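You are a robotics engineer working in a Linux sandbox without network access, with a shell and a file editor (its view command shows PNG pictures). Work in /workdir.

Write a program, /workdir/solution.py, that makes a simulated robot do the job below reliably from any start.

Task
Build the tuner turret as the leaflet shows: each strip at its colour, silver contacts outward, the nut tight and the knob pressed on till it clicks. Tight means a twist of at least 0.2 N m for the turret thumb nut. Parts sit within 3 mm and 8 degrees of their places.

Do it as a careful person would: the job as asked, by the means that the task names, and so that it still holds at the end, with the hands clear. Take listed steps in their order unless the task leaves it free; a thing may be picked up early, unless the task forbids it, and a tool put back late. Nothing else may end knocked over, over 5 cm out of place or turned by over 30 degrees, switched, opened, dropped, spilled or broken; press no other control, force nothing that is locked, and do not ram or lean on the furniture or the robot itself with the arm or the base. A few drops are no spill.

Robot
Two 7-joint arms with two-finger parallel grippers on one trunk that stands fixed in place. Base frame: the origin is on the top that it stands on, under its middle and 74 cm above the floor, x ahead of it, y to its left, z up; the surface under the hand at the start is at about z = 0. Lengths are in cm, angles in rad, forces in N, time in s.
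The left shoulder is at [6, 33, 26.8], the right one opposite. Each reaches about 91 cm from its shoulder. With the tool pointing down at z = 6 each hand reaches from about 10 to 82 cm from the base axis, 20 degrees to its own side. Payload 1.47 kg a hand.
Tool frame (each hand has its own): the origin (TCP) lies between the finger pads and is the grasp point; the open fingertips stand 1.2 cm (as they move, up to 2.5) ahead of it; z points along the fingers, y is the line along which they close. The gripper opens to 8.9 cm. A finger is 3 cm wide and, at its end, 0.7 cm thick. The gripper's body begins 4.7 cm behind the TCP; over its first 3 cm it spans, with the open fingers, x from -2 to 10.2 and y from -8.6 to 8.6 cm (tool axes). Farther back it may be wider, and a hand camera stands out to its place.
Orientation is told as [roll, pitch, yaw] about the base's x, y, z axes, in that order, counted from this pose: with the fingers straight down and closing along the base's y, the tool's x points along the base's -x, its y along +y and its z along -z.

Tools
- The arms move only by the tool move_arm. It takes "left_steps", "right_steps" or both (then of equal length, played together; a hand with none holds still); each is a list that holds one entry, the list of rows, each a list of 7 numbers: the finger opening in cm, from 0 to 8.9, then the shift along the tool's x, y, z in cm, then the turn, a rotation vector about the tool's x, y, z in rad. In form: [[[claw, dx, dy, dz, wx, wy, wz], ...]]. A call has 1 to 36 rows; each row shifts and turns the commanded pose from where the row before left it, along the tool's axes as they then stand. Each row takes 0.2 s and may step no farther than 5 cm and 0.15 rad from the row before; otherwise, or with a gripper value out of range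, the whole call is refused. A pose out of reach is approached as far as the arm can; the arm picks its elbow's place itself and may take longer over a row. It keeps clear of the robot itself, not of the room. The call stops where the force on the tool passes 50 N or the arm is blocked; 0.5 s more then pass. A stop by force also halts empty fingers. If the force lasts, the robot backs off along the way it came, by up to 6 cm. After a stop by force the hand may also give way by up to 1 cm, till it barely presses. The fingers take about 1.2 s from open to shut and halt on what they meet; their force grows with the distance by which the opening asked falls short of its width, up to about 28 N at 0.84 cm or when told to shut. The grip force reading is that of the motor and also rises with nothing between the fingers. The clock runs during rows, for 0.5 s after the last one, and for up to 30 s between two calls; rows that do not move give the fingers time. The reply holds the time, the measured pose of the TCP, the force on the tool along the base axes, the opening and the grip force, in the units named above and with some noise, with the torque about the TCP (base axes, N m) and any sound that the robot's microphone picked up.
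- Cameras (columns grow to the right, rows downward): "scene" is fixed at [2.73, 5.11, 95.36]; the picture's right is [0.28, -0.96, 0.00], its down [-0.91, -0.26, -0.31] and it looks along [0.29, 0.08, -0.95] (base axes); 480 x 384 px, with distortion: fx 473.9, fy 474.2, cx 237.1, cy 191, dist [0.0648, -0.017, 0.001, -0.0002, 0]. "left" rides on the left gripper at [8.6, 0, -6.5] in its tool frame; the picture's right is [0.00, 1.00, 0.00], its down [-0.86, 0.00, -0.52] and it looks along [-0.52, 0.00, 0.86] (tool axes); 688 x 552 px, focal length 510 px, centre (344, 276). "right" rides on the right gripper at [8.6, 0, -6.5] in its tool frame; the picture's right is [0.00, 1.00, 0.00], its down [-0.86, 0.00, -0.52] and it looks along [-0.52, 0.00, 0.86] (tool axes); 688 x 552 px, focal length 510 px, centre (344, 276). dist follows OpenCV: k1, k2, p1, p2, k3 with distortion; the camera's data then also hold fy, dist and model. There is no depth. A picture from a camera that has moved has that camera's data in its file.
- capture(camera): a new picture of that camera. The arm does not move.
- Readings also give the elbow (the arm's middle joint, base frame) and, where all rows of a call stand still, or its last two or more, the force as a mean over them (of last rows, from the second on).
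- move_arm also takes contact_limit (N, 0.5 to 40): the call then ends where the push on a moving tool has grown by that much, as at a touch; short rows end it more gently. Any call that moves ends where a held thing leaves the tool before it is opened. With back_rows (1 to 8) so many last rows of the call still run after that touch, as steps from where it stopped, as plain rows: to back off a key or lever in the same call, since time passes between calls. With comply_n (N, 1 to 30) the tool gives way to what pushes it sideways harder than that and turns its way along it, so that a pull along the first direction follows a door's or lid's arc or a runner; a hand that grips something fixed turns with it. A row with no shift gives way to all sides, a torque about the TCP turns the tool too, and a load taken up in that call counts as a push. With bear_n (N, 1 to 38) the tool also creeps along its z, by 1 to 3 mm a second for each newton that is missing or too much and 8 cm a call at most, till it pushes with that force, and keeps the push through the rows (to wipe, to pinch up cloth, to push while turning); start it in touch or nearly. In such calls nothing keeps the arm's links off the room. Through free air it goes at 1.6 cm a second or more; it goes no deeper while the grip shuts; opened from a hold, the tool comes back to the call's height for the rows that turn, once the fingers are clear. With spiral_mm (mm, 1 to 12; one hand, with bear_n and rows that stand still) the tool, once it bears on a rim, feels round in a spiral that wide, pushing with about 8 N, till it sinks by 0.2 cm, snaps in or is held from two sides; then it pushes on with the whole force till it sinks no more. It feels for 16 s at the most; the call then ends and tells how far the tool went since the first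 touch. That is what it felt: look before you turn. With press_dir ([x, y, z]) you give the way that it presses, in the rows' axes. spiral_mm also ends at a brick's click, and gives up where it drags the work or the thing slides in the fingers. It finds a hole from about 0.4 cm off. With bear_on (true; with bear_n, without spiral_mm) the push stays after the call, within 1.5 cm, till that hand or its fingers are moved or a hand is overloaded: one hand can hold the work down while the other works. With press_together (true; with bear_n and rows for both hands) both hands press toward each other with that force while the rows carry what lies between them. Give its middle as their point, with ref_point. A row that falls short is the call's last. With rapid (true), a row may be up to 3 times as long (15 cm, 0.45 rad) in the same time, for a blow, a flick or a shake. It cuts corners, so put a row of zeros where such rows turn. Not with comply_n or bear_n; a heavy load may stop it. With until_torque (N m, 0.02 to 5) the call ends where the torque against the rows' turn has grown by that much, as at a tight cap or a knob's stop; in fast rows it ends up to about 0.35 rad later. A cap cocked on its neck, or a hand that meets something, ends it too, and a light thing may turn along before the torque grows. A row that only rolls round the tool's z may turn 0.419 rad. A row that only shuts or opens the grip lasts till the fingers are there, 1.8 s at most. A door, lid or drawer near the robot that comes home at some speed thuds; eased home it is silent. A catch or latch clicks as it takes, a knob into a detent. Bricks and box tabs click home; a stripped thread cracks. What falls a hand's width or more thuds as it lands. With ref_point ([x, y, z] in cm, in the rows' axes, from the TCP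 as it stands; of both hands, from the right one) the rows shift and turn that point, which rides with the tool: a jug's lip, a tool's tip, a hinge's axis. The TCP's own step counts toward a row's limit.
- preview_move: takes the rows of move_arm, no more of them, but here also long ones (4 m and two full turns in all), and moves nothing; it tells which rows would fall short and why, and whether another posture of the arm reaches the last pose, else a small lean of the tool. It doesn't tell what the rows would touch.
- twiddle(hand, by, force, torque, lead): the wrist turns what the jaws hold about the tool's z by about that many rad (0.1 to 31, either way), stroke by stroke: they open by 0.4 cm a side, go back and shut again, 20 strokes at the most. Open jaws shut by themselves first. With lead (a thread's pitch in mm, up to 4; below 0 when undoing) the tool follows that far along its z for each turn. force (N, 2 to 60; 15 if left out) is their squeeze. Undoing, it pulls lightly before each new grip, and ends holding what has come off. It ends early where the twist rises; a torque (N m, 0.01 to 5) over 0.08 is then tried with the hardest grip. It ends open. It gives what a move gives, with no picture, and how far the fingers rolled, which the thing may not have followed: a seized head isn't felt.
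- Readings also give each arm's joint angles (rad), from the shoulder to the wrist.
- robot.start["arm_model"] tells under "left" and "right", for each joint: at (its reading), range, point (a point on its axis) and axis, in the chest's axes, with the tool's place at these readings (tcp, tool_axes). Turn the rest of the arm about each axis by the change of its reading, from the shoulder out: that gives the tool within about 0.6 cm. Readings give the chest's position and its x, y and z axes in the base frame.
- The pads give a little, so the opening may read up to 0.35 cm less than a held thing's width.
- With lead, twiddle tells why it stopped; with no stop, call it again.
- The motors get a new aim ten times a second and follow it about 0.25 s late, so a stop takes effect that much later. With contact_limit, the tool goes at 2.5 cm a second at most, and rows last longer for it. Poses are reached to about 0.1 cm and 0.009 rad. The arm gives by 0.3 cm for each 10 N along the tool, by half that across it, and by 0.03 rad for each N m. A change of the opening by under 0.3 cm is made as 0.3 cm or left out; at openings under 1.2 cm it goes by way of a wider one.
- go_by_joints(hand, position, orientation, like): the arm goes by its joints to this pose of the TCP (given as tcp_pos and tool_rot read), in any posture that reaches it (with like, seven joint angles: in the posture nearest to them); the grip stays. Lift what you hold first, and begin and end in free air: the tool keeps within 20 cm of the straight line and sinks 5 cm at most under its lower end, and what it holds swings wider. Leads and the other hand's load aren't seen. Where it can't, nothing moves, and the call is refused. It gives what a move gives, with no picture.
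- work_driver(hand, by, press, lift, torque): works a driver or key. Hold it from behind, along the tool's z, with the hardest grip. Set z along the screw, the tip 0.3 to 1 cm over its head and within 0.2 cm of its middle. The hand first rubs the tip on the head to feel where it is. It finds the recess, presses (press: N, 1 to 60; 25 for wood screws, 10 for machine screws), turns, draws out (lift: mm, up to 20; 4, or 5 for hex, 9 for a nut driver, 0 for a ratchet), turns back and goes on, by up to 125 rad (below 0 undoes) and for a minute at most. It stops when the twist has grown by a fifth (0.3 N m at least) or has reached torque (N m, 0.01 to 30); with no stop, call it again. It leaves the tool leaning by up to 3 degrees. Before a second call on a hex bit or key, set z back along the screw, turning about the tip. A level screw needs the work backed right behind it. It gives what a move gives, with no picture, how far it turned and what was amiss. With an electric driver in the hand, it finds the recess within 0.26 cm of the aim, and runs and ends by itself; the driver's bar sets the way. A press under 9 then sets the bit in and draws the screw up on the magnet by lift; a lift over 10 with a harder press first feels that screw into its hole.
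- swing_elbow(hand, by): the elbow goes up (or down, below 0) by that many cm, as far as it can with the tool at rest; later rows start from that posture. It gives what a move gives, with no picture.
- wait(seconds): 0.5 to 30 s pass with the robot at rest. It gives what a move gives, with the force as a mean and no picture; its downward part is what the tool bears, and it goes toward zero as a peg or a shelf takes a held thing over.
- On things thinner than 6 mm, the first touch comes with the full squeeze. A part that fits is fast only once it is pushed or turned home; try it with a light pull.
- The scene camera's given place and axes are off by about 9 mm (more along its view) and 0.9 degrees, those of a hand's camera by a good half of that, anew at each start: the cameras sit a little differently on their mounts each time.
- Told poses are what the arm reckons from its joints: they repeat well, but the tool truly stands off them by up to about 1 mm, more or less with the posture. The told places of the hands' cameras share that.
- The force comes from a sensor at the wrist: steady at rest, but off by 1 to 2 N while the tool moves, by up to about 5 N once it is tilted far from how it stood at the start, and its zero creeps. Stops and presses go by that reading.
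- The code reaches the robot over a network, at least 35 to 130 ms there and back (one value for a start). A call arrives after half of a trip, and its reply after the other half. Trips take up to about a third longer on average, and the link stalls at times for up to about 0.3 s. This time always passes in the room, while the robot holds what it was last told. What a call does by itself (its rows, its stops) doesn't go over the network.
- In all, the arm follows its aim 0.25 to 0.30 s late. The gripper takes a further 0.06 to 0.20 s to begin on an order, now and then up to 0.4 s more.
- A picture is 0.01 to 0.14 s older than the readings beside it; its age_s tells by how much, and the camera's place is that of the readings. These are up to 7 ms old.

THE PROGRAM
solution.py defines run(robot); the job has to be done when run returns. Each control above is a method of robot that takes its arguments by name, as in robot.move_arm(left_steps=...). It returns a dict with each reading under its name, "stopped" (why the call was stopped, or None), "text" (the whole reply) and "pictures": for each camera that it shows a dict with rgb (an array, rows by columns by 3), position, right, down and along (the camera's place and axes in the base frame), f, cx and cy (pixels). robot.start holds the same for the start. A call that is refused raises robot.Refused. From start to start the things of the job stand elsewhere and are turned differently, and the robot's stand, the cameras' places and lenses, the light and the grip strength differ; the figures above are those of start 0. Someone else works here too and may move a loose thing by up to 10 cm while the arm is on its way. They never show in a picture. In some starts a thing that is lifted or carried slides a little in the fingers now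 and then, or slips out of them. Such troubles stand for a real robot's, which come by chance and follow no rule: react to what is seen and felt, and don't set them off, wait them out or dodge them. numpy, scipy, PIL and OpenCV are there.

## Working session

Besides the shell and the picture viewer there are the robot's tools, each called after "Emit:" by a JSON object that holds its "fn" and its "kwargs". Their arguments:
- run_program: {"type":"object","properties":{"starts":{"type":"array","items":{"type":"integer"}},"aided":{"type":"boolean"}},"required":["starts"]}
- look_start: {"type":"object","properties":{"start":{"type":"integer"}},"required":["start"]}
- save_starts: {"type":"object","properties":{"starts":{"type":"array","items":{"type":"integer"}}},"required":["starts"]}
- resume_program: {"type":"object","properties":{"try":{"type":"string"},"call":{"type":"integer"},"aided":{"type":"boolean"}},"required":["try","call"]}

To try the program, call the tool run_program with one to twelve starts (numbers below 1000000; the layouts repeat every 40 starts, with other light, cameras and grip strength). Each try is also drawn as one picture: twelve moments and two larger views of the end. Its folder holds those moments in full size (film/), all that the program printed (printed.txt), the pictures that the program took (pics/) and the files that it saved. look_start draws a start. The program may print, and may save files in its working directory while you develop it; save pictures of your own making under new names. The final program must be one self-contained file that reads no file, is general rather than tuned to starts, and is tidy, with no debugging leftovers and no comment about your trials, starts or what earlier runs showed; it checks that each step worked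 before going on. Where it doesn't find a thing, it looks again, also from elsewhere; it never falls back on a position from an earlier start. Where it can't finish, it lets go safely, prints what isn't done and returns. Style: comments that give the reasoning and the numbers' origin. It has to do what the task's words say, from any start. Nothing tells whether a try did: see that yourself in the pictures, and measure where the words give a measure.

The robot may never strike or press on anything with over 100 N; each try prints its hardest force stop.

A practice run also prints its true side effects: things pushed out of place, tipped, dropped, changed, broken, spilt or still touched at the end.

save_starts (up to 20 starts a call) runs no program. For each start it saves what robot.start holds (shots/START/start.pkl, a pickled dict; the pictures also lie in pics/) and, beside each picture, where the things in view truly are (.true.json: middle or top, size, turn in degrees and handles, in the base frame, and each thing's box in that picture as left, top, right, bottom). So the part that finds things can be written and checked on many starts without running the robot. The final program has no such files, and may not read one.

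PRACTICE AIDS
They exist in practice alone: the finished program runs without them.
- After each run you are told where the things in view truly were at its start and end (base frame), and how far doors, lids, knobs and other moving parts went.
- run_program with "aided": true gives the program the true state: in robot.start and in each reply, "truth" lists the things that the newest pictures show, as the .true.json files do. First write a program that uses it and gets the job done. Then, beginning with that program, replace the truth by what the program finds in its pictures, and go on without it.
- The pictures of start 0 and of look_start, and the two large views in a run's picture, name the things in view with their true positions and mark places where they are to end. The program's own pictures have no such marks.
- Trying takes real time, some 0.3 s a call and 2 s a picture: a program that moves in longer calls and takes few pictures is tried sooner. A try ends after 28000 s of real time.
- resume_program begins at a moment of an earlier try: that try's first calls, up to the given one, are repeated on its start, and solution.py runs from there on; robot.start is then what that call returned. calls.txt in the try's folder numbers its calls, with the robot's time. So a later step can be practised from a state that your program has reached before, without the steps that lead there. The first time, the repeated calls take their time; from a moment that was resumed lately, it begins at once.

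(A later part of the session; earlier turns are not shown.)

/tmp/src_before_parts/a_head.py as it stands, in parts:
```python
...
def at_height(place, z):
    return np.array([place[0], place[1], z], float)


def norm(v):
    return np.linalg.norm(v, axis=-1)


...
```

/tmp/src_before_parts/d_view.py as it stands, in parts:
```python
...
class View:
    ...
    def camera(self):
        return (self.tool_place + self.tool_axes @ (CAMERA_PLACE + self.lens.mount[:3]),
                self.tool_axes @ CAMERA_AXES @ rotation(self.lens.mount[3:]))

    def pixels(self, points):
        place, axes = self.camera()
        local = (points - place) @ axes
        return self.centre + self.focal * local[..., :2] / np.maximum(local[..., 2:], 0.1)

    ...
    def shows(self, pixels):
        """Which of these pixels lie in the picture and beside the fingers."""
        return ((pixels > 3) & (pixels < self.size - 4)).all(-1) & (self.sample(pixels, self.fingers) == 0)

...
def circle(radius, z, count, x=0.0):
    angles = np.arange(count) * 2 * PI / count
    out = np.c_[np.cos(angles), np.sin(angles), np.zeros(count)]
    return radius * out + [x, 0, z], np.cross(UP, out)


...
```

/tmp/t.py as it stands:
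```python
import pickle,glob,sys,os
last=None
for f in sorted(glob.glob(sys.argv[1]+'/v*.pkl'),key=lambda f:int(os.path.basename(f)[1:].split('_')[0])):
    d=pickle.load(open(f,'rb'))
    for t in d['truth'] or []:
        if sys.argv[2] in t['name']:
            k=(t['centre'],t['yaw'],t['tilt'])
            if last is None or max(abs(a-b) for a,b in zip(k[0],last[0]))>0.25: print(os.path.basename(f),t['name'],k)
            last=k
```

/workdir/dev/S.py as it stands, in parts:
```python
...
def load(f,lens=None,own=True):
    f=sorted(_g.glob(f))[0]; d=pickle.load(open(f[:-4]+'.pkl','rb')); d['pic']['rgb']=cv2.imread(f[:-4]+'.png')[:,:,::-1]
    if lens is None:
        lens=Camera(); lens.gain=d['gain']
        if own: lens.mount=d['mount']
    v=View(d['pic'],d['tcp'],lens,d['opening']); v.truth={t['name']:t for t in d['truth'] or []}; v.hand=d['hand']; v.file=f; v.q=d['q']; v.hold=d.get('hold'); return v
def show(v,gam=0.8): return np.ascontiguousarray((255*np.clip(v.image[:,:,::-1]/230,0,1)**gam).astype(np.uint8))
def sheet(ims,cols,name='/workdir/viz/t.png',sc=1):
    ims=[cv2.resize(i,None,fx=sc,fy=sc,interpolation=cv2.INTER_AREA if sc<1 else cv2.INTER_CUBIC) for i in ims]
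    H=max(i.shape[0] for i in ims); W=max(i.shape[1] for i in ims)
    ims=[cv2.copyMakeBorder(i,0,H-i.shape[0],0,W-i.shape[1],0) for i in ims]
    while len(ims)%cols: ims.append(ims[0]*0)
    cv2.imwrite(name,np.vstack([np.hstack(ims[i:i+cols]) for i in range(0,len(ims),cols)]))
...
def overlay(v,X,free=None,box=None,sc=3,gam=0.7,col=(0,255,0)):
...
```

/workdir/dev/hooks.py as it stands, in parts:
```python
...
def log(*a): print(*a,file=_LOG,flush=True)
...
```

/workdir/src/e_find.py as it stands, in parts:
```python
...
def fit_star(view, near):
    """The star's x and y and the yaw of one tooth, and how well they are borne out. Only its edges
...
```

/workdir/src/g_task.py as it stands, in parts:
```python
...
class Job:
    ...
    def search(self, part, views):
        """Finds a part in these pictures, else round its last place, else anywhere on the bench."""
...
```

```bash
cd /workdir && python /tmp/t.py runs/039_start119 "knob"; grep -n "^search\|^take knob\|^SETBACK the knob\|TROUBLE" runs/039_start119/log.txt | cut -c1-150 | tail -26; python /tmp/t.py runs/039_start113 "star"; awk '/^STRAY detent star score 1.79/{f=1} f' runs/039_start113/log.txt | grep -v "^leg\|^travel\|move_arm" | head -24 | cut -c1-200;  awk '/^DROP detent/{f=1} f' runs/039_start112/log.txt | grep -v "^leg\|^travel\|move_arm" | head -20 | cut -c1-260; cat dev/S.py
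```

```text
v001_right_survey.pkl channel knob ([11.8, -16.6, 1.0], 128.0, 0)
v061_left_dropplate.pkl channel knob ([2.3, -29.8, 1.0], -62.0, 0)
104:search retaining plate (np.float64(0.9998254776000977), array([34.74,  5.75,  0.  ]))
105:search detent star (np.float64(0.76499342918396), array([29.43, -5.01,  0.  ]))
106:search nylon collar (np.float64(0.9953192472457886), array([ 9.07, 15.18,  0.  ]))
107:search thumb nut (np.float64(0.9785062670707703), array([6.9 , 5.11, 0.  ]))
108:search knob (np.float64(0.9280698299407959), array([ 12.  , -16.57,   0.  ]))
1129:take knob right (np.float64(4.1887902047863905), 0.0) [ 12.   -16.57   0.  ]
1133:SETBACK the knob isn't where it was 
1228:search knob (np.float64(0.4162108117024183), array([ 17.99, -27.39,   0.  ]))
1240:take knob left (np.float64(3.665191429188092), -0.17) [ 17.99 -27.39   0.  ]
1244:SETBACK the knob isn't where it was 
1335:search knob (np.float64(0.4248814582824707), array([ 18.36, -34.27,   0.  ]))
1346:take knob right (np.float64(3.141592653589793), -0.17) [ 18.36 -34.27   0.  ]
1350:SETBACK the knob isn't where it was 
1424:search knob (np.float64(0.4738941788673401), array([ 25.19, -39.98,   0.  ]))
1433:take knob left (np.float64(4.71238898038469), -0.45) [ 25.19 -39.98   0.  ]
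1437:SETBACK the knob isn't where it was 
1525:search knob (np.float64(0.4067164957523346), array([ 17.34, -41.09,   0.  ]))
1536:SETBACK the knob isn't where it was 
1626:search knob (np.float64(0.39181822538375854), array([ 26.  , -33.13,   0.  ]))
1635:take knob left (np.float64(2.6179938779914944), 0.0) [ 26.   -33.13   0.  ]
1639:SETBACK the knob isn't where it was 
1719:search knob (np.float64(0.34008440375328064), array([ 23.62, -42.45,   0.  ]))
1730:take knob left (np.float64(4.71238898038469), -0.6) [ 23.62 -42.45   0.  ]
1734:SETBACK the knob isn't where it was 
1802:search knob (np.float64(0.19018149375915527), array([ 26.29, -41.41,   0.  ]))
1803:TROUBLE the knob wasn't found
v001_right_survey.pkl detent star ([19.9, 16.8, 0.6], -95.0, 0)
v065_left_dropstar.pkl detent star ([29.3, 17.9, 0.6], 156.0, 180)
v072_left_dropstar.pkl detent star ([33.5, 1.5, 0.6], -162.0, 0)
v147_right_dropcollar.pkl detent star ([33.5, 1.9, 0.6], -160.0, 0)
STRAY detent star score 1.79 side 0 hole False [33.53  1.47  0.6  -0.07  0.  ] err [ 0.03 -0.03  0.  ] tilt 0 0
picture v077_left_dropstar
take detent star left (np.float64(2.0943951023931953), 0.0) [33.53  1.47  0.  ]
picture v078_left_dropstar
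part detent star [33.49  1.47] 0.41 0.89
SETBACK the detent star isn't where it was 
picture v079_left_dropstar
picture v080_left_dropstar
picture v081_left_dropstar
picture v082_left_dropstar
picture v083_left_dropstar
picture v084_left_dropstar
picture v085_left_dropstar
picture v086_left_dropstar
picture v087_left_dropstar
picture v088_left_dropstar
picture v089_left_dropstar
picture v090_left_dropstar
search detent star (np.float64(0.6345136880874633), array([33.47,  1.49,  0.  ]))
take detent star left (np.float64(2.0943951023931953), 0.0) [33.47  1.49  0.  ]
picture v091_left_dropstar
part detent star [33.48  1.48] 0.44 0.93
SETBACK the detent star isn't where it was 
picture v092_left_dropstar
DROP detent star carry h 17.6 1.0 [27.02  8.01 17.99]
picture v068_right_dropstar
LIES ([27.0, 8.0, 11.7], 0) drum [27.02  8.02  3.14]
SETBACK the detent star slipped out of the fingers [27.02  8.01 17.99]
picture v069_right_dropstar
picture v070_right_dropstar
picture v071_right_dropstar
SEEK detent star 18 [27.02, 8.01, 2.0] 3
stray tries [(1.44, 0, [27.12, 8.08, 11.6, 0.0, 0.0], True), (1.38, 0, [26.89, 2.7, 3.4, 5.5, 1.57], False), (1.37, 0, [26.26, 2.93, 3.4, 4.55, 1.57], False)]
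picture v072_right_dropstar
picture v073_right_dropstar
picture v074_right_dropstar
SEEK detent star 3 [27.12, 8.08, 11.6] 3
stray tries [(1.13, 0, [26.77, 7.47, 11.6, 0.0, 0.0], True)]
picture v075_right_dropstar
picture v076_right_dropstar
picture v077_right_dropstar
SEEK detent star 18 [49.02, 8.01, 2.0] 3
stray tries [(1.46, 0, [49.87, 3.14, 12.2, 3.11, 1.86], False), (1.35, 0, [49.83, 2.61, 12.44, 3.56, 1.65], False), (1.31, 0, [49.7, 2.9, 12.83, 5.73, 1.4], False)]
picture v078_right_dropstar
import glob as _g, pickle, sys
for _f in sorted(_g.glob('/workdir/src/*.py')): exec(compile(open(_f).read(),_f,'exec'))
np.set_printoptions(precision=2,suppress=True,linewidth=200)
def log(*a): pass
def start(s): return pickle.load(open(f'/workdir/shots/{s}/start.pkl','rb'))
def keep(*a): pass
def load(f,lens=None,own=True):
    f=sorted(_g.glob(f))[0]; d=pickle.load(open(f[:-4]+'.pkl','rb')); d['pic']['rgb']=cv2.imread(f[:-4]+'.png')[:,:,::-1]
    if lens is None:
        lens=Camera(); lens.gain=d['gain']
        if own: lens.mount=d['mount']
    v=View(d['pic'],d['tcp'],lens,d['opening']); v.truth={t['name']:t for t in d['truth'] or []}; v.hand=d['hand']; v.file=f; v.q=d['q']; v.hold=d.get('hold'); return v
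def show(v,gam=0.8): return np.ascontiguousarray((255*np.clip(v.image[:,:,::-1]/230,0,1)**gam).astype(np.uint8))
def sheet(ims,cols,name='/workdir/viz/t.png',sc=1):
    ims=[cv2.resize(i,None,fx=sc,fy=sc,interpolation=cv2.INTER_AREA if sc<1 else cv2.INTER_CUBIC) for i in ims]
    H=max(i.shape[0] for i in ims); W=max(i.shape[1] for i in ims)
    ims=[cv2.copyMakeBorder(i,0,H-i.shape[0],0,W-i.shape[1],0) for i in ims]
    while len(ims)%cols: ims.append(ims[0]*0)
    cv2.imwrite(name,np.vstack([np.hstack(ims[i:i+cols]) for i in range(0,len(ims),cols)]))
def old(f,lens):
    f=sorted(_g.glob(f))[0]; d=pickle.load(open(f,'rb')); v=View(d,d['tcp'],lens,d['open']); v.file=f; return v
def overlay(v,X,free=None,box=None,sc=3,gam=0.7,col=(0,255,0)):
    px=v.pixels(X); ok=v.shows(px)&(True if free is None else free); px=px[ok]
    if box is None:
        c=(px.min(0)+px.max(0))/2; h=(px.max(0)-px.min(0)).max()/2+12; box=(c[0],c[1],h)
    if sc>20: sc=sc/(2*box[2])
    n=int(round(2*box[2]*sc)); M=np.array([[sc,0,n/2-sc*box[0]],[0,sc,n/2-sc*box[1]]])
    im=cv2.warpAffine(show(v,gam),M,(n,n),flags=cv2.INTER_CUBIC)
    for p in px@M[:,:2].T+M[:,2]: cv2.circle(im,tuple(np.round(p*8).astype(int)),8,col,-1,cv2.LINE_AA,3)
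    return im
def layout(s):
    L=pickle.load(open('/workdir/dev/layouts.pkl','rb'))[s%40]
    L['drum']=np.array([22. if L['drum'][0]<24.5 else 27.,round((L['wall']-48.7)/5)*5+3,PI]); return L
class Fake:
    class Refused(Exception): pass
    def __init__(s,k): s.start=start(k)
def tag(*a): pass
def compare(*a): pass
GRID={c:(x,y) for x,row in zip((-5,0,5),(('purple','pink','green','brown'),('black','yellow','white','red'),('orange','grey','teal','blue'))) for y,c in zip((-6,-2,2,6),row)}
def offline(s):
    L=layout(s); job=Job(Fake(s%40)); rig=job.rig; rig.wall=L['wall']; job.drum=L['drum']; T=L['T']
    rig.solids=dict(n=Solid(job.drum[:2]+[40,-100],LEAFLET_TOP,half=(46,50)),spindle=Solid(job.drum,SPINDLE_TOP,radius=0.3,gap=0.0),drum=Solid(job.drum,9.7,radius=4.5))
    rig.claw={'left':3,'right':3}
    for hand in HANDS:
        st=rig.stops([hand],{k:[(at_height(job.drum,21.5)+2*heading(yaw),tool_axes(yaw))] for k,yaw in enumerate(YAWS)},6.0)
        if len({s.choice for s in st if s.cost<AWKWARD})>=4: job.drums[hand]=job.drum
    t=T['yellow channel strip']; yaw=np.radians(t['yaw']-90); c=np.array(t['centre'])-turn(2,yaw)@[*GRID['yellow'],3.4]; job.block=np.r_[c[:2],yaw]
    rig.solids['block']=Solid(c,HEAD_TOP,half=BLOCK_HALF,yaw=yaw)
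    for th in job.strips:
        th.place=c+turn(2,yaw)@[*GRID[STRIPS[th.slot]],0]; th.yaw=yaw
        t=T.get(STRIPS[th.slot]+' channel strip'); assert t is None or norm(th.place[:2]-t['centre'][:2])<0.4,(th.name,th.place,t)
    for th in PARTS:
        t=[t for n,t in T.items() if th.name.split()[-1] in n]; th.place=at_height(t[0]['centre'],0) if t else None
    return job
def compare_stray(*a): pass
```

```bash
cd /workdir && sed -n 140,400p src/e_find.py
```

```text
def find_leaflets(bare, paper):
    """The leaflets that stand at the back of the bench, as solids, from their bottom edges."""
    paper, found = paper.copy(), []
    depth, along = np.arange(33, 62, 0.4), np.arange(-70, 70, 0.5)
    for _ in range(2):
        best = 0, None, None
        for yaw in np.arange(-0.6, 0.61, 0.02):
            R = turn(2, yaw)
            edge = np.stack(np.broadcast_arrays(depth[:, None], along[None], 0.0), -1) @ R.T + [0, 10, 0]
            hits = (map_values(bare, edge - 0.5 * R[:, 0]) & map_values(paper, edge + 0.5 * R[:, 0])
                    & ~map_values(bare, edge + 7 * R[:, 0]) & (edge[..., 0] > 32))
            k = hits.sum(1).argmax()
            if hits[k].sum() > best[0]:
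                best = hits[k].sum(), yaw, edge[k], hits[k]
        if best[0] < (24 if not found else 8):
            break
        _, yaw, edge, hits = best
        # It may go on wherever the bench behind that line wasn't seen to be bare.
        piece = np.cumsum(map_values(bare, edge + 1.5 * heading(yaw)))
        ends = edge[piece == np.bincount(piece[hits]).argmax()][[0, -1]]
        solid = Solid(ends.mean(0) + 15 * heading(yaw), LEAFLET_TOP, half=(15, norm(ends[1] - ends[0]) / 2 + 1), yaw=yaw,
                      lean=0.42, gap=1.0)
        if solid.half[1] >= 12:
            found.append(solid)
        paper &= solid.distance(MAP) > 2
    return found


# The strips stand in a block, 3 by 4. In their own frame x points to the contacts and z up.
BLOCK_TOP, BLOCK_HALF, HEAD_TOP = 3.0, (7.0, 7.8), 7.3
SOCKETS = np.array([(x, y, 0.0) for x in (-5, 0, 5) for y in (-6, -2, 2, 6)])


def find_block(views, wall, filled=slice(None), facing=None):
    """The block's place and yaw, or None: it is the one wooden thing on the bench. Its outline is the same
    either way round, so the yaw is the one nearest to `facing` if that is known."""
    best = None
    for view in views:
        pixels = view.pixels(MAP + BLOCK_TOP * UP)
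        tint, light = view.sample(pixels, view.tint), view.sample(pixels)[..., 1]
        wood = view.shows(pixels) & (tint[..., 0] < -0.14) & (tint[..., 1] > 0.12) & (light > 30) & (MAP[..., 1] < wall - 2)
        wood = cv2.morphologyEx(wood.astype(np.uint8), cv2.MORPH_OPEN, np.ones((3, 3)))
        wood = cv2.morphologyEx(wood, cv2.MORPH_CLOSE, np.ones((7, 7)))
        for contour in cv2.findContours(wood, cv2.RETR_EXTERNAL, cv2.CHAIN_APPROX_SIMPLE)[0]:
            (j, i), sides, angle = cv2.minAreaRect(contour)
            short, long = np.sort(sides) * MAP_STEP
            full = cv2.contourArea(contour) * MAP_STEP ** 2 / (short * long + 1e-6)
            misfit = abs(short - 2 * BLOCK_HALF[0]) + abs(long - 2 * BLOCK_HALF[1])
            if full > 0.8 and misfit < 4 and (best is None or misfit < best[0]):
                best = misfit, view, MAP[0, 0] + np.array([i, j, 0]) * MAP_STEP, -np.radians(angle)
    if best is None:
        return None
    _, view, centre, yaw = best
    if facing is None:
        return align_block(view, np.r_[centre[:2], yaw], (0, PI / 2))
    return align_block(view, np.r_[centre[:2], facing + wrap(yaw - facing, PI / 2)], filled=filled)


def block_edges(filled):
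    heads = [rectangle(x, y, HEAD_TOP, 0.57, 0.57, 3) for x, y, _ in SOCKETS[filled]]
    return joined(rectangle(0, 0, BLOCK_TOP, *BLOCK_HALF, 14), *heads)


def align_block(view, block, turns=(0,), filled=slice(None)):
    """The pose near `block` at which the block's rim and the strips' heads best meet the picture's edges."""
    edges, best = block_edges(filled), (0, block)
    for reach, step, yaws in ((1.5, 0.15, np.add.outer(turns, np.arange(-3, 4) * 0.02).ravel()),
                              (0.16, 0.04, np.arange(-3, 4) * 0.005)):
        start, shifts, best = best[1], grid(reach, step).reshape(-1, 3), (0, best[1])
        for yaw in yaws:
            scores = sweep(view, *placed(edges, at_height(start, 0), turn(2, start[2] + yaw)), shifts)
            if scores.max() > best[0]:
                best = scores.max(), start + shifts[scores.argmax()] + [0, 0, yaw]
    log("block score", best[0])
    return best[1]


def head_colours(view, block):
    """The colours of the twelve heads' tops, read round the printed numbers, in even light."""
    R, centre = turn(2, block[2]), at_height(block, 0)
    rim = (SOCKETS[:, None] + rectangle(0, 0, HEAD_TOP, 0.45, 0.45, 7)[0]) @ R.T + centre
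    wood = (SOCKETS[:, None] + rectangle(0, 0, BLOCK_TOP, 1.6, 1.5, 7)[0]) @ R.T + centre
    light = np.median(view.sample(view.pixels(wood))[..., 1], 1)
    return np.median(view.sample(view.pixels(rim)), 1) * 100 / np.sqrt(light * np.median(light))[:, None]


def copper(view, block):
    """How much redder than their heads the strips' shafts are on the side that this view shows."""
    R, centre = turn(2, block[2]), at_height(block, 0)
    side = np.sign((view.camera()[0] - centre) @ R[:, 0])
    shafts, heads = ((SOCKETS[:, None] + line((side * x, 0, low), (side * x, 0, high), 12)[0]) @ R.T + centre
                     for x, low, high in ((0.2, 3.2, 4.4), (0.6, 6.3, 7.1)))
    red = [hue(view.sample(view.pixels(points)).mean(1)).sum(-1) for points in (shafts, heads)]
    return side, np.maximum(red[0] - red[1], 0).mean()


def read_block(views, block):
    """From views of its front or back: the block's yaw toward the contacts, and the socket of each colour."""
    # The back of a strip shows its copper coil, with a redness of about 0.5; the front has about 0.1.
    if sum(side * (redness - 0.3) for side, redness in (copper(view, block) for view in views)) > 0:
        block = block + [0, 0, PI]
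    wanted, costs = np.array(list(COLOURS.values()), float), 0
    for view in views:
        seen = head_colours(view, block)
        lightness = np.log(wanted.mean(1) + 30)[:, None] - np.log(seen.mean(1) + 30)
        costs = costs + norm(hue(wanted)[:, None] - hue(seen)) ** 2 + 0.5 * (lightness - lightness.mean()) ** 2
    log("block", block, [np.round(copper(view, block), 2) for view in views], linear_sum_assignment(costs)[1])
    return block, linear_sum_assignment(costs)[1]


class Thing:
    """Something to be fitted. Its place is the middle of its underside."""

    def __init__(self, name, height, radius, width, tips, seat):
        self.name, self.height, self.radius = name, height, radius
        self.width = width      # across it where the fingers take it
        self.tips = tips        # height of the fingertips over its underside
        self.seat = seat        # height of its underside in the finished turret
        self.place, self.yaw = None, 0.0
        self.misses = []        # where it was looked for in vain


class Strip(Thing):
    def __init__(self, slot):
        super().__init__(STRIPS[slot] + " strip", 6.8, 0.6, 1.2, 5.75, 2.8)
        self.slot = slot


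class Part(Thing):
    """A round part: upright cylinders (radius, low, high), the widest first, and the circles (radius, z) seen from above."""

    def __init__(self, name, colours, body, bore, circles, width, tips, seat):
        super().__init__(name, max(high for _, _, high in body), body[0][0], width, tips, seat)
        self.colours, self.body, self.bore, self.circles = colours, body, bore, circles
        self.view = None        # the picture in which it was found


STEEL, BLUED, NYLON, BRASS = (170, 176, 182), (42, 44, 49), (205, 205, 205), (200, 180, 108)
PLATE = Part("retaining plate", [STEEL], [(3.0, 0, 0.2), (1.1, 0.2, 1.4)], 0.43, [(3.0, 0.2), (1.1, 1.4), (0.48, 1.4)], 2.15, 0.45, 9.7)
STAR = Part("detent star", [BLUED], [(2.0, 0, 0.25), (1.0, 0.25, 1.2)], 0.43, [(1.0, 1.2), (0.47, 1.2)], 1.85, 0.45, 11.0)
COLLAR = Part("nylon collar", [NYLON], [(0.8, 0, 1.0)], 0.43, [(0.8, 1.0), (0.44, 1.0)], 1.55, 0.25, 12.2)
NUT = Part("thumb nut", [BRASS], [(1.28, 0.3, 1.3), (0.8, 0, 0.3)], 0.4, [(1.28, 1.3), (0.44, 1.3)], 2.6, 0.5, 13.2)
KNOB = Part("knob", [COLOURS["black"], BRASS], [(1.9, 0, 0.2), (1.42, 0.2, 2.0)], 0.0, [(1.9, 0.1), (1.12, 2.0)], 2.9, 0.7, 14.8)
PARTS = [PLATE, STAR, COLLAR, NUT, KNOB]


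def toothiness(view, place):
    """How strongly the outline round this place on the bench has the star's twelve teeth."""
    points = np.array([circle(radius, 0.15, 144)[0] for radius in (1.92, 2.0, 2.08)]) + place
    return abs(np.fft.rfft(view.sample(view.pixels(points), view.bench).mean(0))[12]) / 72


def match_part(view, part, place):
    """Slides the part's outline over the bench near `place`: the best score (up to 1) and where."""
    step, centre = 0.07, at_height(place, 0)
    near, eye = grid(part.radius + 1.2, step) + centre, view.camera()[0]
    slack = 0.22 if part is STAR else 0.06 + norm(eye - centre) / view.focal / 2
    inner, outer, around = (hidden(near, eye, centre, [(r + more, low, high) for r, low, high in part.body])
                            for more in (-slack, slack, slack + 0.45))
    inner &= ~hidden(near, eye, centre, [(part.bore + 0.1, 0, part.height)]) if part.radius > 1 and part.bore else True
    rim = inner & ~hidden(near, eye, centre, [(r - slack - 0.3, low, high) for r, low, high in part.body])
    pixels = view.pixels(grid(part.radius + 1.9, step) + centre)
    bench = np.where(view.shows(pixels), view.sample(pixels, view.bench), 0.5).astype(np.float32)
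    in_rim, in_core, beside = (cv2.matchTemplate(bench, np.float32(mask / max(mask.sum(), 1)), cv2.TM_CCORR)
                               for mask in (rim, inner, around & ~outer))
    scores = beside - in_rim - 2 * in_core * (part is not COLLAR)
    peak = np.argwhere(scores > scores.max() - 0.015).mean(0)
    place = centre[:2] + (peak - (np.array(scores.shape) - 1) / 2) * step
    score, toothed = scores.max(), toothiness(view, at_height(place, 0))
    if part is STAR:
        score -= 2 * max(0, 0.3 - toothed)
    if part is KNOB:
        score -= 2 * max(0, toothed - 0.12)
    return score, place


def spot_part(view, part):
    """All that looks like this part in a view, as (score, place)."""
    pixels = view.pixels(MAP + 0.5 * UP)
    bench = np.where(view.shows(pixels), view.sample(pixels, view.bench), 0.5).astype(np.float32)
    radius = norm(grid(part.radius + 1.2, MAP_STEP))
    inside = (radius > part.bore) & (radius < part.radius)
    around = (radius > part.radius + 0.4) & (radius < part.radius + 1.2)
    scores = cv2.filter2D(bench, -1, around / around.sum() - inside / inside.sum())
    peaks = (scores > 0.42) & (scores == cv2.dilate(scores, np.ones((11, 11))))
    return [match_part(view, part, place) for place in MAP[peaks]]


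def clutter(view, part, yaw):
    """The share of the ground under the fingers that isn't bare when they take a part at this yaw."""
    ground = grid(2.4, 0.3).reshape(-1, 3)
    ground = ground[np.abs(ground[:, 0]) < 1.9]
    ground[:, 1] += np.sign(ground[:, 1]) * part.width / 2
    ground = ground @ turn(2, yaw).T + part.place
    pixels = view.pixels(ground)
    itself = hidden(ground, view.camera()[0], part.place, [(r + 0.5, low, high) for r, low, high in part.body])
    return np.mean(view.shows(pixels) & ~itself & (view.sample(pixels, view.bench) < 0.5))


def part_model(part, place, R, view):
    """The part's circles with its underside at `place` and its axes at R."""
    points, tangents = joined(*(circle(radius, z, 40) for radius, z in part.circles))
    free = ~hidden(points + 0.12 * UP, (view.camera()[0] - place) @ R, np.zeros(3), part.body)
    return (*placed((points, tangents), place, R), free)


def star_edges():
    out, along = circle(1.0, 0.0, 144)
    wave = np.arange(144)[:, None] * PI / 6
    radius, slope = 2.055 + 0.165 * np.cos(wave), -12 * 0.165 * np.sin(wave)
    return radius * out + 0.25 * UP, (radius * along + slope * out) / np.hypot(radius, slope)


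def fit_star(view, near):
    """The star's x and y and the yaw of one tooth, and how well they are borne out. Only its edges
    count, for it shines brighter or darker than what is under it as the light falls."""
    edges, shifts, yaws = star_edges(), grid(0.2, 0.05).reshape(-1, 3), np.arange(20) * PI / 120
    scores = np.array([sweep(view, *placed(edges, near, turn(2, yaw)), shifts) for yaw in yaws])
    k, j = np.unravel_index(scores.argmax(), scores.shape)
    return fit([view], lambda pose, _: (*placed(edges, at_height(pose, near[2]), turn(2, pose[2])), True),
               np.r_[(near + shifts[j])[:2], yaws[k]], (3, 2))


def fit_part(view, part, near):
    """Fits an upright part's edges at the height of `near`: its x and y, and how well they are borne out."""
    if part is STAR:
        pose, support = fit_star(view, near)
        return pose[:2], support
    return fit([view], lambda xy, v: part_model(part, at_height(xy, near[2]), np.eye(3), v), near[:2], (4, 2.5, 2))


def find_part(view, part, near):
    """A close look at a part on the bench: its place, or None if it isn't within 0.7 cm of `near`."""
    score, place = match_part(view, part, near)
    exact, support = fit_part(view, part, at_height(place, 0))
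    log("part", part.name, exact, round(score, 2), round(support, 2))
    return at_height(exact if support > 0.3 else place, 0) if score > 0.55 else None


HEAD_EDGES = rectangle(0, 0, 6.65, 0.57, 0.57, 8)       # the top of a strip's head, where its chamfer ends


def find_head(view, near, yaw):
    """The place of an upright strip within 0.4 cm of `near`, or None."""
    # The lower edge of the head's side is part of the outline, or else the top's edges may be taken to lie there.
    x = 0.6 * np.sign((view.camera()[0] - near) @ heading(yaw))
    edges, shifts = joined(HEAD_EDGES, line((x, -0.6, 5.35), (x, 0.6, 5.35), 8)), grid(0.4, 0.05).reshape(-1, 3)
    scores = sweep(view, *placed(edges, near, turn(2, yaw)), shifts) - norm(shifts) ** 2
    pose, support = fit([view], lambda p, _: (*placed(edges, at_height(p, near[2]), turn(2, p[2])), True),
                        np.r_[(near + shifts[scores.argmax()])[:2], yaw], (2.5, 2), np.array([1, 1, 0.02]))
    log("head", pose - np.r_[near[:2], yaw], round(scores.max(), 2), round(support, 2))
    return pose[:2] if scores.max() > 0.35 else None


def head_lift(view, seat, yaw):
    """How far above its seat a strip stands in its slot."""
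    shifts = (np.arange(-0.3, 2.5, 0.05)[:, None, None, None] * UP + grid(0.05, 0.05)).reshape(-1, 3)
    return shifts[sweep(view, *placed(HEAD_EDGES, seat, turn(2, yaw)), shifts).argmax(), 2]
```

```bash
cd /workdir && cat > /tmp/a.py <<'EOF'
exec(open('/workdir/dev/S.py').read())
ims=[]
for f,p in [('113/v078*',(33.5,1.5,0)),('113/v091*',(33.5,1.5,0)),('112/v069*',(27,8,11)),('112/v072*',(27,8,11)),('112/v073*',(27,8,11)),('112/v074*',(27,8,11))]:
    v=load('runs/039_start'+f+'.png'); px=v.pixels(np.array(p,float))
    ims.append(overlay(v,np.array([p],float),box=(px[0],px[1],80),sc=2.6))
sheet(ims,3)
EOF
python /tmp/a.py
```

```text
(no output)
```

View /workdir/viz/t.png

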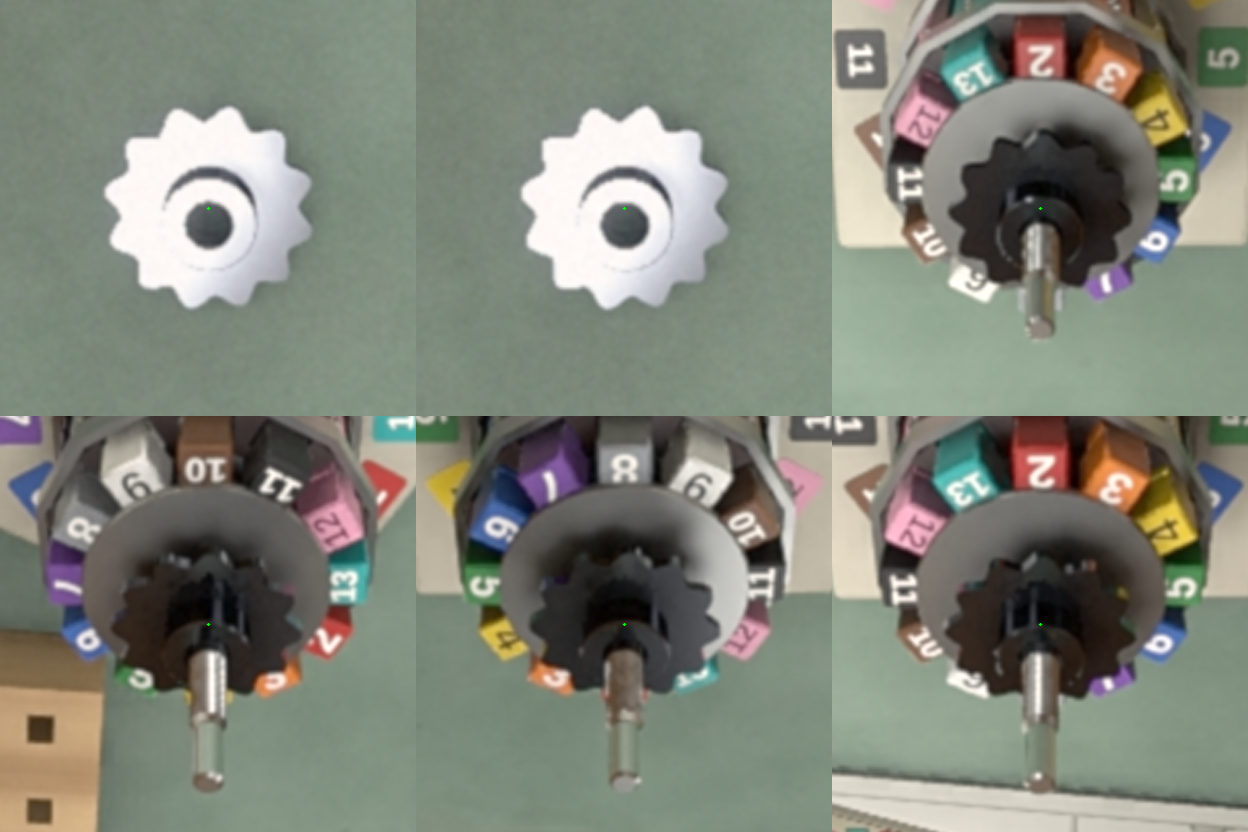

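```bash
cd /workdir && grep -h "^star " runs/03[89]*/log.txt | awk '{printf "%.2f ", $2}'; echo; grep -h "^part " runs/03[0-9]*/log.txt | awk '{k=$2" "$3; s=$(NF-1); u=$NF; if (s<0.7||u<0.5) print}' | head -50; grep -n "def bench" -B2 -A22 src/d_view.py
cat > /tmp/a.py <<'EOF'
exec(open('/workdir/dev/S.py').read())
import os
# tooth fit at the spindle in pictures without the star on it
for f in sorted(_g.glob('runs/039_start11[3-9]/v*_drop[sp]*.png'))[::3]:
    v=load(f); J=pickle.load(open(os.path.dirname(f)+'/job.pkl','rb')); seat=at_height(J['drum'],11.0)
    if not v.shows(v.pixels(seat)) or norm(v.camera()[0]-seat)>32: continue
    t=v.truth.get('detent star'); print(f[9:],t and t['centre'],round(fit_star(v,seat)[1],2),round(norm(v.camera()[0]-seat)))
for k in range(68,75):
    v=load('runs/039_start112/v%03d*.png'%k); print(k,fit_star(v,np.array([27.02,8.02,11.0])))
EOF
python /tmp/a.py
```

```text
0.50 0.56 0.56 0.69 0.60 0.60 0.66 0.65 0.69 0.75 0.78 0.76 0.79 0.79 0.80 0.64 0.73 0.53 0.53 0.53 0.57 0.74 0.81 0.76 0.74 0.72 0.81 0.74 0.73 0.68 0.69 
part retaining plate [ 23.83 -19.99] 1.0 0.4
part knob [ 16.24 -10.52] 0.91 0.49
part retaining plate [ 34.01 -16.81] 1.0 0.44
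part retaining plate [38.31  5.  ] 1.0 0.48
part detent star [41.37 29.11] 0.47 0.85
part retaining plate [ 23.83 -20.29] 1.0 0.47
part retaining plate [38.43  8.53] 1.0 0.46
part thumb nut [ 38.86 -10.99] 0.14 0.34
part thumb nut [ 38.87 -11.01] 0.16 0.35
part thumb nut [ 30.57 -25.83] 0.3 0.4
part thumb nut [ 30.8  -39.72] 0.36 0.21
part thumb nut [ 23.85 -34.21] -0.36 0.19
part thumb nut [ 28.57 -40.19] 0.4 0.32
part thumb nut [ 28.55 -40.13] 0.43 0.31
part retaining plate [36.23 -8.09] 1.0 0.48
part detent star [37.1  4. ] 0.88 0.38
part detent star [36.78  4.03] 0.41 0.27
part detent star [36.99  3.66] 0.87 0.44
part detent star [37.    3.53] 0.32 0.27
part detent star [37.06  3.68] 0.51 0.4
part nylon collar [38.64 -7.93] 0.76 0.28
part nylon collar [38.78 -7.8 ] 0.68 0.16
part nylon collar [38.68 -7.95] 0.75 0.25
part nylon collar [38.79 -7.89] 0.66 0.18
part nylon collar [38.87 -7.91] 0.73 0.19
part nylon collar [38.91 -7.8 ] 0.69 0.19
part nylon collar [38.82 -7.98] 0.77 0.22
part nylon collar [39.01 -7.9 ] 0.66 0.18
part nylon collar [39.01 -7.99] 0.75 0.21
part nylon collar [39.  -7.9] 0.67 0.18
part nylon collar [38.97 -7.98] 0.72 0.22
part nylon collar [38.9  -7.95] 0.69 0.18
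part nylon collar [38.91 -7.97] 0.76 0.22
part nylon collar [39.04 -7.85] 0.68 0.19
part thumb nut [ 12.89 -12.3 ] -0.04 0.28
part thumb nut [10.25 -9.9 ] 0.49 0.19
part thumb nut [ 12.96 -12.38] -0.04 0.29
part thumb nut [ 10.27 -10.31] 0.51 0.26
part thumb nut [ 6.44 -7.99] -2.0 0.0
part thumb nut [10.9   0.68] -2.0 0.0
part thumb nut [21.49  2.46] 0.43 0.0
part knob [ 3.19 -2.53] 0.18 0.13
part knob [ 4.59 -0.37] -1.22 0.0
part knob [5.89 2.11] -1.86 0.0
part knob [7.72 0.37] -1.87 0.0
part knob [9.08 3.84] -2.0 0.0
part knob [2.7  5.19] 0.13 0.0
part knob [4.95 3.55] -1.7 0.0
part retaining plate [ 23.83 -20.01] 1.0 0.42
part retaining plate [ 23.64 -20.13] 1.0 0.38
44-
45-    @cached_property
46:    def bench(self):
47-        """1 where the bare bench shows, else 0."""
48-        off = self.tint - np.log(BENCH[1] / BENCH[::2]) + 0.006
49-        return ((np.abs(off.sum(-1)) < 0.13) & (np.abs(off[..., 0] - off[..., 1]) < 0.13)
50-                & (self.image[..., 1] > 28) & (self.image[..., 1] < 190)).astype(np.float32)
51-
52-    @cached_property
53-    def fingers(self):
54-        """1 where the hand's own fingers fill the picture."""
55-        mask = np.zeros(self.image.shape[:2], np.uint8)
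56-        w, tip = self.opening / 2, reach_of_tips(self.opening)
57-        # Half the width, outer side, rear and front of the pad, of its backing and of the knuckle.
58-        for half, outer, rear, front in ((1.55, 0.8, -5.6, 0.1), (0.9, 1.55, -6.0, -0.8), (1.6, 2.6, -7.0, -4.3)):
59-            for side in (1, -1):
60-                box = np.array([(x, side * (w + y), tip + z) for x in (-half, half)
61-                                for y in (-0.03, outer) for z in (rear, front)])
62-                corners = self.pixels(self.tool_place + box @ self.tool_axes.T)
63-                cv2.fillConvexPoly(mask, cv2.convexHull(np.round(corners).astype(np.int32)), 1)
64-        # Before the calibration the fingers may show 30 pixels off.
65-        return cv2.dilate(mask, np.ones((5, 5) if self.lens.mount.any() else (61, 61), np.uint8))
66-
67-    def camera(self):
68-        return (self.tool_place + self.tool_axes @ (CAMERA_PLACE + self.lens.mount[:3]),
start113/v055_left_dropplate.png [19.9, 16.8, 0.6] 0.19 19
start113/v061_left_dropplate.png [19.9, 16.8, 0.6] 0.29 30
start113/v096_left_dropstar.png [33.5, 1.5, 0.6] 0.13 30
start113/v099_left_dropstar.png [33.5, 1.5, 0.6] 0.34 29
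start113/v102_left_dropstar.png [33.5, 1.5, 0.6] 0.22 31
start114/v075_right_dropplate.png [31.7, -19.5, 0.6] 0.12 26
start114/v080_right_dropstar.png [34.6, -3.3, 0.6] 0.21 26
start114/v083_right_dropstar.png [34.6, -3.3, 0.6] 0.34 31
start114/v086_right_dropstar.png [34.6, -3.3, 0.6] 0.0 16
start114/v089_right_dropstar.png [35.3, -6.5, 0.6] 0.3 31
start114/v092_right_dropstar.png [35.3, -6.5, 0.6] 0.18 12
start114/v098_right_dropstar.png [35.3, -6.8, 0.6] 0.0 27
start115/v066_left_dropplate.png [40.6, 33.7, 0.6] 0.37 32
start115/v077_left_dropstar.png [40.6, 33.8, 0.6] 0.06 29
start115/v086_left_dropstar.png [27.2, 27.9, 18.6] 0.16 18
start116/v058_right_dropplate.png [41.9, -8.8, 0.6] 0.22 30
start116/v061_right_dropplate.png [41.9, -8.8, 0.6] 0.18 17
start116/v078_right_dropstar.png [26.9, 8.0, 18.6] 0.16 19
start117/v058_left_dropplate.png [35.2, 25.6, 0.6] 0.17 18
start117/v061_left_dropplate.png [35.2, 25.6, 0.6] 0.23 32
start117/v064_left_dropplate.png [35.2, 25.6, 0.6] 0.31 29
start117/v084_right_dropstar.png [22.0, 32.9, 18.7] 0.17 19
start118/v067_right_dropplate.png [36.5, 28.3, 0.6] 0.33 18
start118/v075_left_dropstar.png [30.9, 26.6, 1.3] 0.17 32
start118/v087_right_dropstar.png [22.0, 23.0, 11.7] 0.74 18
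start119/v071_right_dropplate.png [29.6, -5.1, 0.6] 0.17 18
start119/v085_right_dropstar.png [22.0, 8.0, 11.7] 0.68 18
68 (array([27.01,  8.02,  0.47]), np.float64(0.8402777777777778))
69 (array([27.08,  8.  ,  0.47]), np.float64(0.7083333333333334))
70 (array([27.02,  7.97,  0.47]), np.float64(0.7222222222222222))
71 (array([27.06,  7.98,  0.47]), np.float64(0.7361111111111112))
72 (array([27.03,  8.03,  0.47]), np.float64(0.7708333333333334))
73 (array([27.03,  7.98,  0.48]), np.float64(0.6875))
74 (array([27.12,  8.  ,  0.47]), np.float64(0.7777777777777778))
```

```bash
cd /workdir && grep -n "^SEEK nylon\|^stray tries\|^picture" runs/039_start113/log.txt | awk '/19\.13/{print prev3; print prev2; print prev1; print} {prev3=prev2; prev2=prev1; prev1=$0}' | cut -c1-250 | head; grep -n -B12 "^STRAY nylon collar score 1.6 " runs/039_start113/log.txt | grep -v "leg\|travel" | cut -c1-250
```

```text
1359:picture v161_right_dropcollar
1364:picture v162_right_dropcollar
1365:SEEK nylon collar 3 [19.55, -1.59, 0.8] 3
1366:stray tries [(1.6, 0, [19.13, -0.91, 0.8, 3.9, 1.57], False), (1.59, 0, [19.17, -0.96, 0.8, 0.71, 1.57], False), (1.46, 0, [17.66, -3.63, 0.8, 1.49, 1.57], False)]
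1383:picture v163_right_dropcollar
1389:picture v164_right_dropcollar
1393:picture v165_right_dropcollar
1394:SEEK nylon collar 18 [19.13, -0.91, 2.0] 3
1355-picture v160_right_dropcollar
1359-picture v161_right_dropcollar
1364-picture v162_right_dropcollar
1365-SEEK nylon collar 3 [19.55, -1.59, 0.8] 3
1366-stray tries [(1.6, 0, [19.13, -0.91, 0.8, 3.9, 1.57], False), (1.59, 0, [19.17, -0.96, 0.8, 0.71, 1.57], False), (1.46, 0, [17.66, -3.63, 0.8, 1.49, 1.57], False)]
1367:STRAY nylon collar score 1.6 side 0 hole False [19.13 -0.91  0.8   3.9   1.57] err [-14.27   0.29   0.3 ] tilt 90 180
```

```bash
cd /workdir && cat > /tmp/a.py <<'EOF'
exec(open('/workdir/dev/S.py').read())
ims=[]
for k in (157,158,160,161):
    v=load('runs/039_start113/v%03d*.png'%k); im=show(v)
    for p,c in (((19.13,-0.91,0.8),(0,0,255)),((33.4,-1.2,0.5),(0,255,0))): cv2.circle(im,tuple(v.pixels(np.array(p)).astype(int).tolist()),25,c,1)
    ims.append(im)
sheet(ims,2,sc=0.9)
EOF
python /tmp/a.py
```

```text
(no output)
```

View /workdir/viz/t.png

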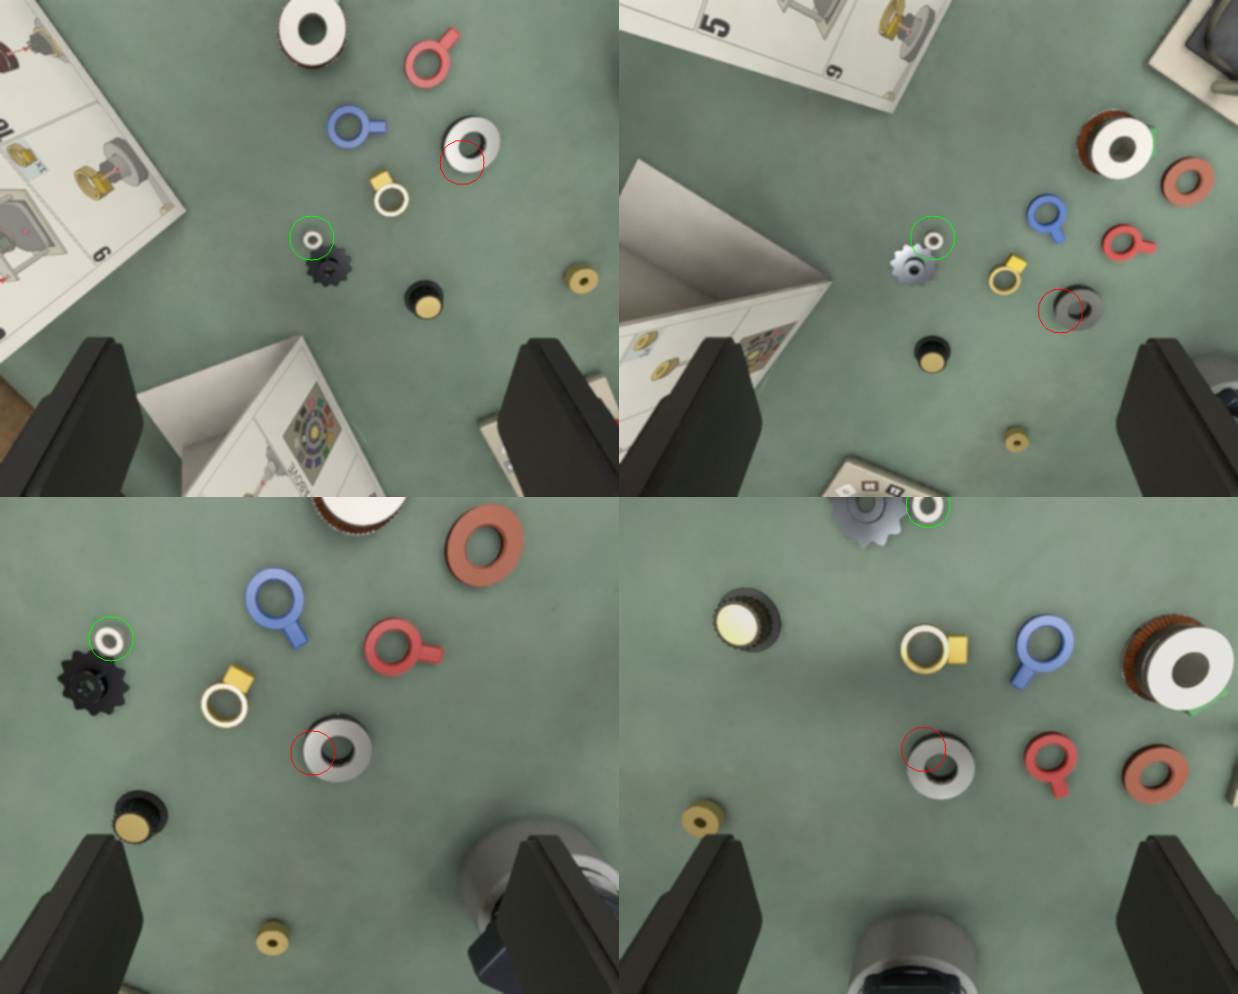

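```bash
cd /workdir && python - <<'EOF'
import glob,re,collections,numpy as np
D=collections.defaultdict(list)
for f in glob.glob('runs/03[89]*/log.txt'):
    tag=''
    for l in open(f):
        if l.startswith('====='): tag=l.split()[-1].replace('drop','')
        if l.startswith('drum seen'):
            s=float(l.split()[-1]); e=[float(x) for x in re.search(r'\[(.*)\]',l)[1].split()]
            if '114' in f and tag!='strip': print('114',tag,e,s)
            else: D[tag].append((s,np.hypot(*e)))
for k,v in D.items():
    v=np.array(v); print(k,len(v),np.percentile(v[:,0],[0,5,50]).round(2),np.percentile(v[:,1],[50,95,100]).round(2))
EOF
sed -n 110,196p src/d_view.py
```

```text
114 plate [-0.01, 0.01] 0.14
strip 480 [0.   0.65 0.77] [0.04 0.17 0.27]
plate 15 [0.59 0.6  0.66] [0.02 0.05 0.09]
star 15 [0.28 0.29 0.33] [0.02 0.05 0.06]
collar 13 [0.23 0.28 0.36] [0.02 0.05 0.06]
nut 33 [0.21 0.27 0.35] [0.02 0.14 0.18]
knob 28 [0.19 0.3  0.36] [0.03 0.15 0.17]
    return pixels, along[..., ::-1] * [1, -1] / (norm(along)[..., None] + 1e-12)


def fit(views, model, guess, reaches=(6, 4, 2.5, 2), doubt=None):
    """Adjusts a model's numbers till its edges lie on those in the pictures.

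    model(numbers, view) gives edge points, their tangents and which of them nothing hides; `doubt`
    is how far each number may be from its guess. Returns the numbers and the share of the edge
    points in sight that were met to within a pixel."""
    guess = numbers = np.array(guess, float)
    for reach in reaches:
        marks, in_sight = [], 0
        for view in views:
            points, tangents, free = model(numbers, view)
            pixels, normals = edge_pixels(view, points, tangents)
            offset, _, found = view.edges(pixels, normals, reach)
            free = free & view.shows(pixels)
            in_sight += free.sum()
            use = free & found
            marks.append((use, normals[use], (pixels + normals * offset[:, None])[use]))
        if sum(use.sum() for use, _, _ in marks) < 12:
            return numbers, 0.0

        def misses(trial):
            return np.concatenate([((view.pixels(model(trial, view)[0][use]) - marked) * normals).sum(1)
                                   for view, (use, normals, marked) in zip(views, marks)])

        def residuals(trial):
            miss, scale = misses(trial), max(0.4, reach / 5)
            soft = np.sign(miss) * scale * np.sqrt(np.log1p((miss / scale) ** 2))   # stray edges count little
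            return soft if doubt is None else np.r_[soft, (trial - guess) / doubt]

        numbers = least_squares(residuals, numbers, x_scale="jac", max_nfev=8).x
    return numbers, (np.abs(misses(numbers)) < 1.0).sum() / in_sight


def sweep(view, points, tangents, shifts):
    """For each shift of these edge points, how well they lie on edges in the picture (0 to 1)."""
    pixels, normals = edge_pixels(view, points + shifts[:, None], tangents)
    slope = norm(view.sample(pixels + normals) - view.sample(pixels - normals))
    shown = view.shows(pixels)
    return (shown * slope / (slope + 15)).sum(1) / np.maximum(shown.sum(1), 0.4 * len(points))


def grid(reach, step):
    """Shifts along the bench that fill a square."""
    ticks = np.arange(-round(reach / step), round(reach / step) + 1) * step
    return np.stack(np.broadcast_arrays(ticks[:, None], ticks[None], 0.0), -1)


def circle(radius, z, count, x=0.0):
    angles = np.arange(count) * 2 * PI / count
    out = np.c_[np.cos(angles), np.sin(angles), np.zeros(count)]
    return radius * out + [x, 0, z], np.cross(UP, out)


def line(start, end, count):
    start, end = np.array(start, float), np.array(end, float)
    share = (np.arange(count) + 1.0)[:, None] / (count + 1)
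    return start + share * (end - start), np.tile((end - start) / norm(end - start), (count, 1))


def rectangle(x, y, z, half_x, half_y, count):
    corners = [(x + a * half_x, y + b * half_y, z) for a, b in ((-1, -1), (1, -1), (1, 1), (-1, 1))]
    return joined(*(line(corners[k - 1], corners[k], count) for k in range(4)))


def joined(*outlines):
    return tuple(np.vstack(arrays) for arrays in zip(*outlines))


def placed(outline, place, R):
    return outline[0] @ R.T + place, outline[1] @ R.T


def hidden(points, eye, centre, cylinders):
    """Which points upright cylinders (radius, low, high) about `centre` hide from the eye."""
    ray = eye - points
    nearest = ((centre[:2] - points[..., :2]) * ray[..., :2]).sum(-1) / (norm(ray[..., :2]) ** 2 + 1e-9)
    result = np.zeros(points.shape[:-1], bool)
    for radius, low, high in cylinders:
        enter, leave = (np.clip((centre[2] + z - points[..., 2]) / ray[..., 2], 0, 1) for z in (low, high))
        closest = points[..., :2] + np.clip(nearest, enter, leave)[..., None] * ray[..., :2]
        result |= (leave > enter + 1e-4) & (norm(closest - centre[:2]) < radius)
    return result
```

```bash
cd /workdir && grep -B3 -A6 "^drum seen.* 0\.[0-4][0-9]*$" runs/03[89]*/log.txt | grep -A6 -B3 "drum seen.* 0\.0$" | cut -c1-200 | head -30; python - <<'EOF'
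import glob,re,collections,numpy as np
for f in glob.glob('runs/03[89]*/log.txt'):
    tag=''
    for l in open(f):
        if l.startswith('====='): tag=l.split()[-1].replace('drop','')
        if l.startswith('picture'): pic=l.split()[1]
        if l.startswith('drum seen') and tag=='strip' and float(l.split()[-1])<0.6: print(f,pic,l.strip())
EOF
grep -n "cover" src/*.py
```

```text
runs/038_start111/log.txt-leg left off 0.01 [25.05  8.98 26.65] 5.0
runs/038_start111/log.txt-picture v020_left_orange
runs/038_start111/log.txt-TRUTH orange channel strip held err [-0.03  0.03 -0.03] tilt 0 dyaw -0.1
runs/038_start111/log.txt:drum seen [-0.1  0. ] 0.0
runs/038_start111/log.txt-  move_arm left t=204.7 p=[25.0, 9.12, 20.01] F=[0.0, 0.4, 0.1] o=1.21  
runs/038_start111/log.txt-  move_arm left t=210.2 p=[25.08, 9.08, 12.83] F=[1.0, 0.0, -0.1] o=1.21 {'contact_limit': 5} 
runs/038_start111/log.txt-  move_arm left t=211.4 p=[25.07, 9.09, 12.83] F=[-0.1, 0.0, 0.1] o=2.2  
runs/038_start111/log.txt-  move_arm left t=212.4 p=[25.06, 9.13, 14.84] F=[0.1, 0.3, -0.1] o=2.2  
runs/038_start111/log.txt-  move_arm left t=213.5 p=[25.02, 9.09, 20.49] F=[0.1, 0.2, -0.1] o=2.2  
runs/038_start111/log.txt-  move_arm left t=214.9 p=[25.04, 9.08, 20.52] F=[0.1, 0.0, 0.1] o=2.2  
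runs/038_start111/log.txt v020_left_orange drum seen [-0.1  0. ] 0.0
runs/038_start101/log.txt v051_left_teal drum seen [-0.04  0.07] 0.57
runs/038_start110/log.txt v058_right_teal drum seen [0.02 0.  ] 0.54
runs/039_start112/log.txt v052_left_teal drum seen [ 0.01 -0.02] 0.55
runs/038_start104/log.txt v051_left_teal drum seen [ 0.23 -0.12] 0.58
runs/038_start103/log.txt v051_left_teal drum seen [ 0.04 -0.01] 0.57
src/e_find.py:61:def drum_model(drum, view, cover=()):
src/e_find.py:64:    return points, tangents, ~hidden(points, view.camera()[0], centre, DRUM_BODY + list(cover))
```

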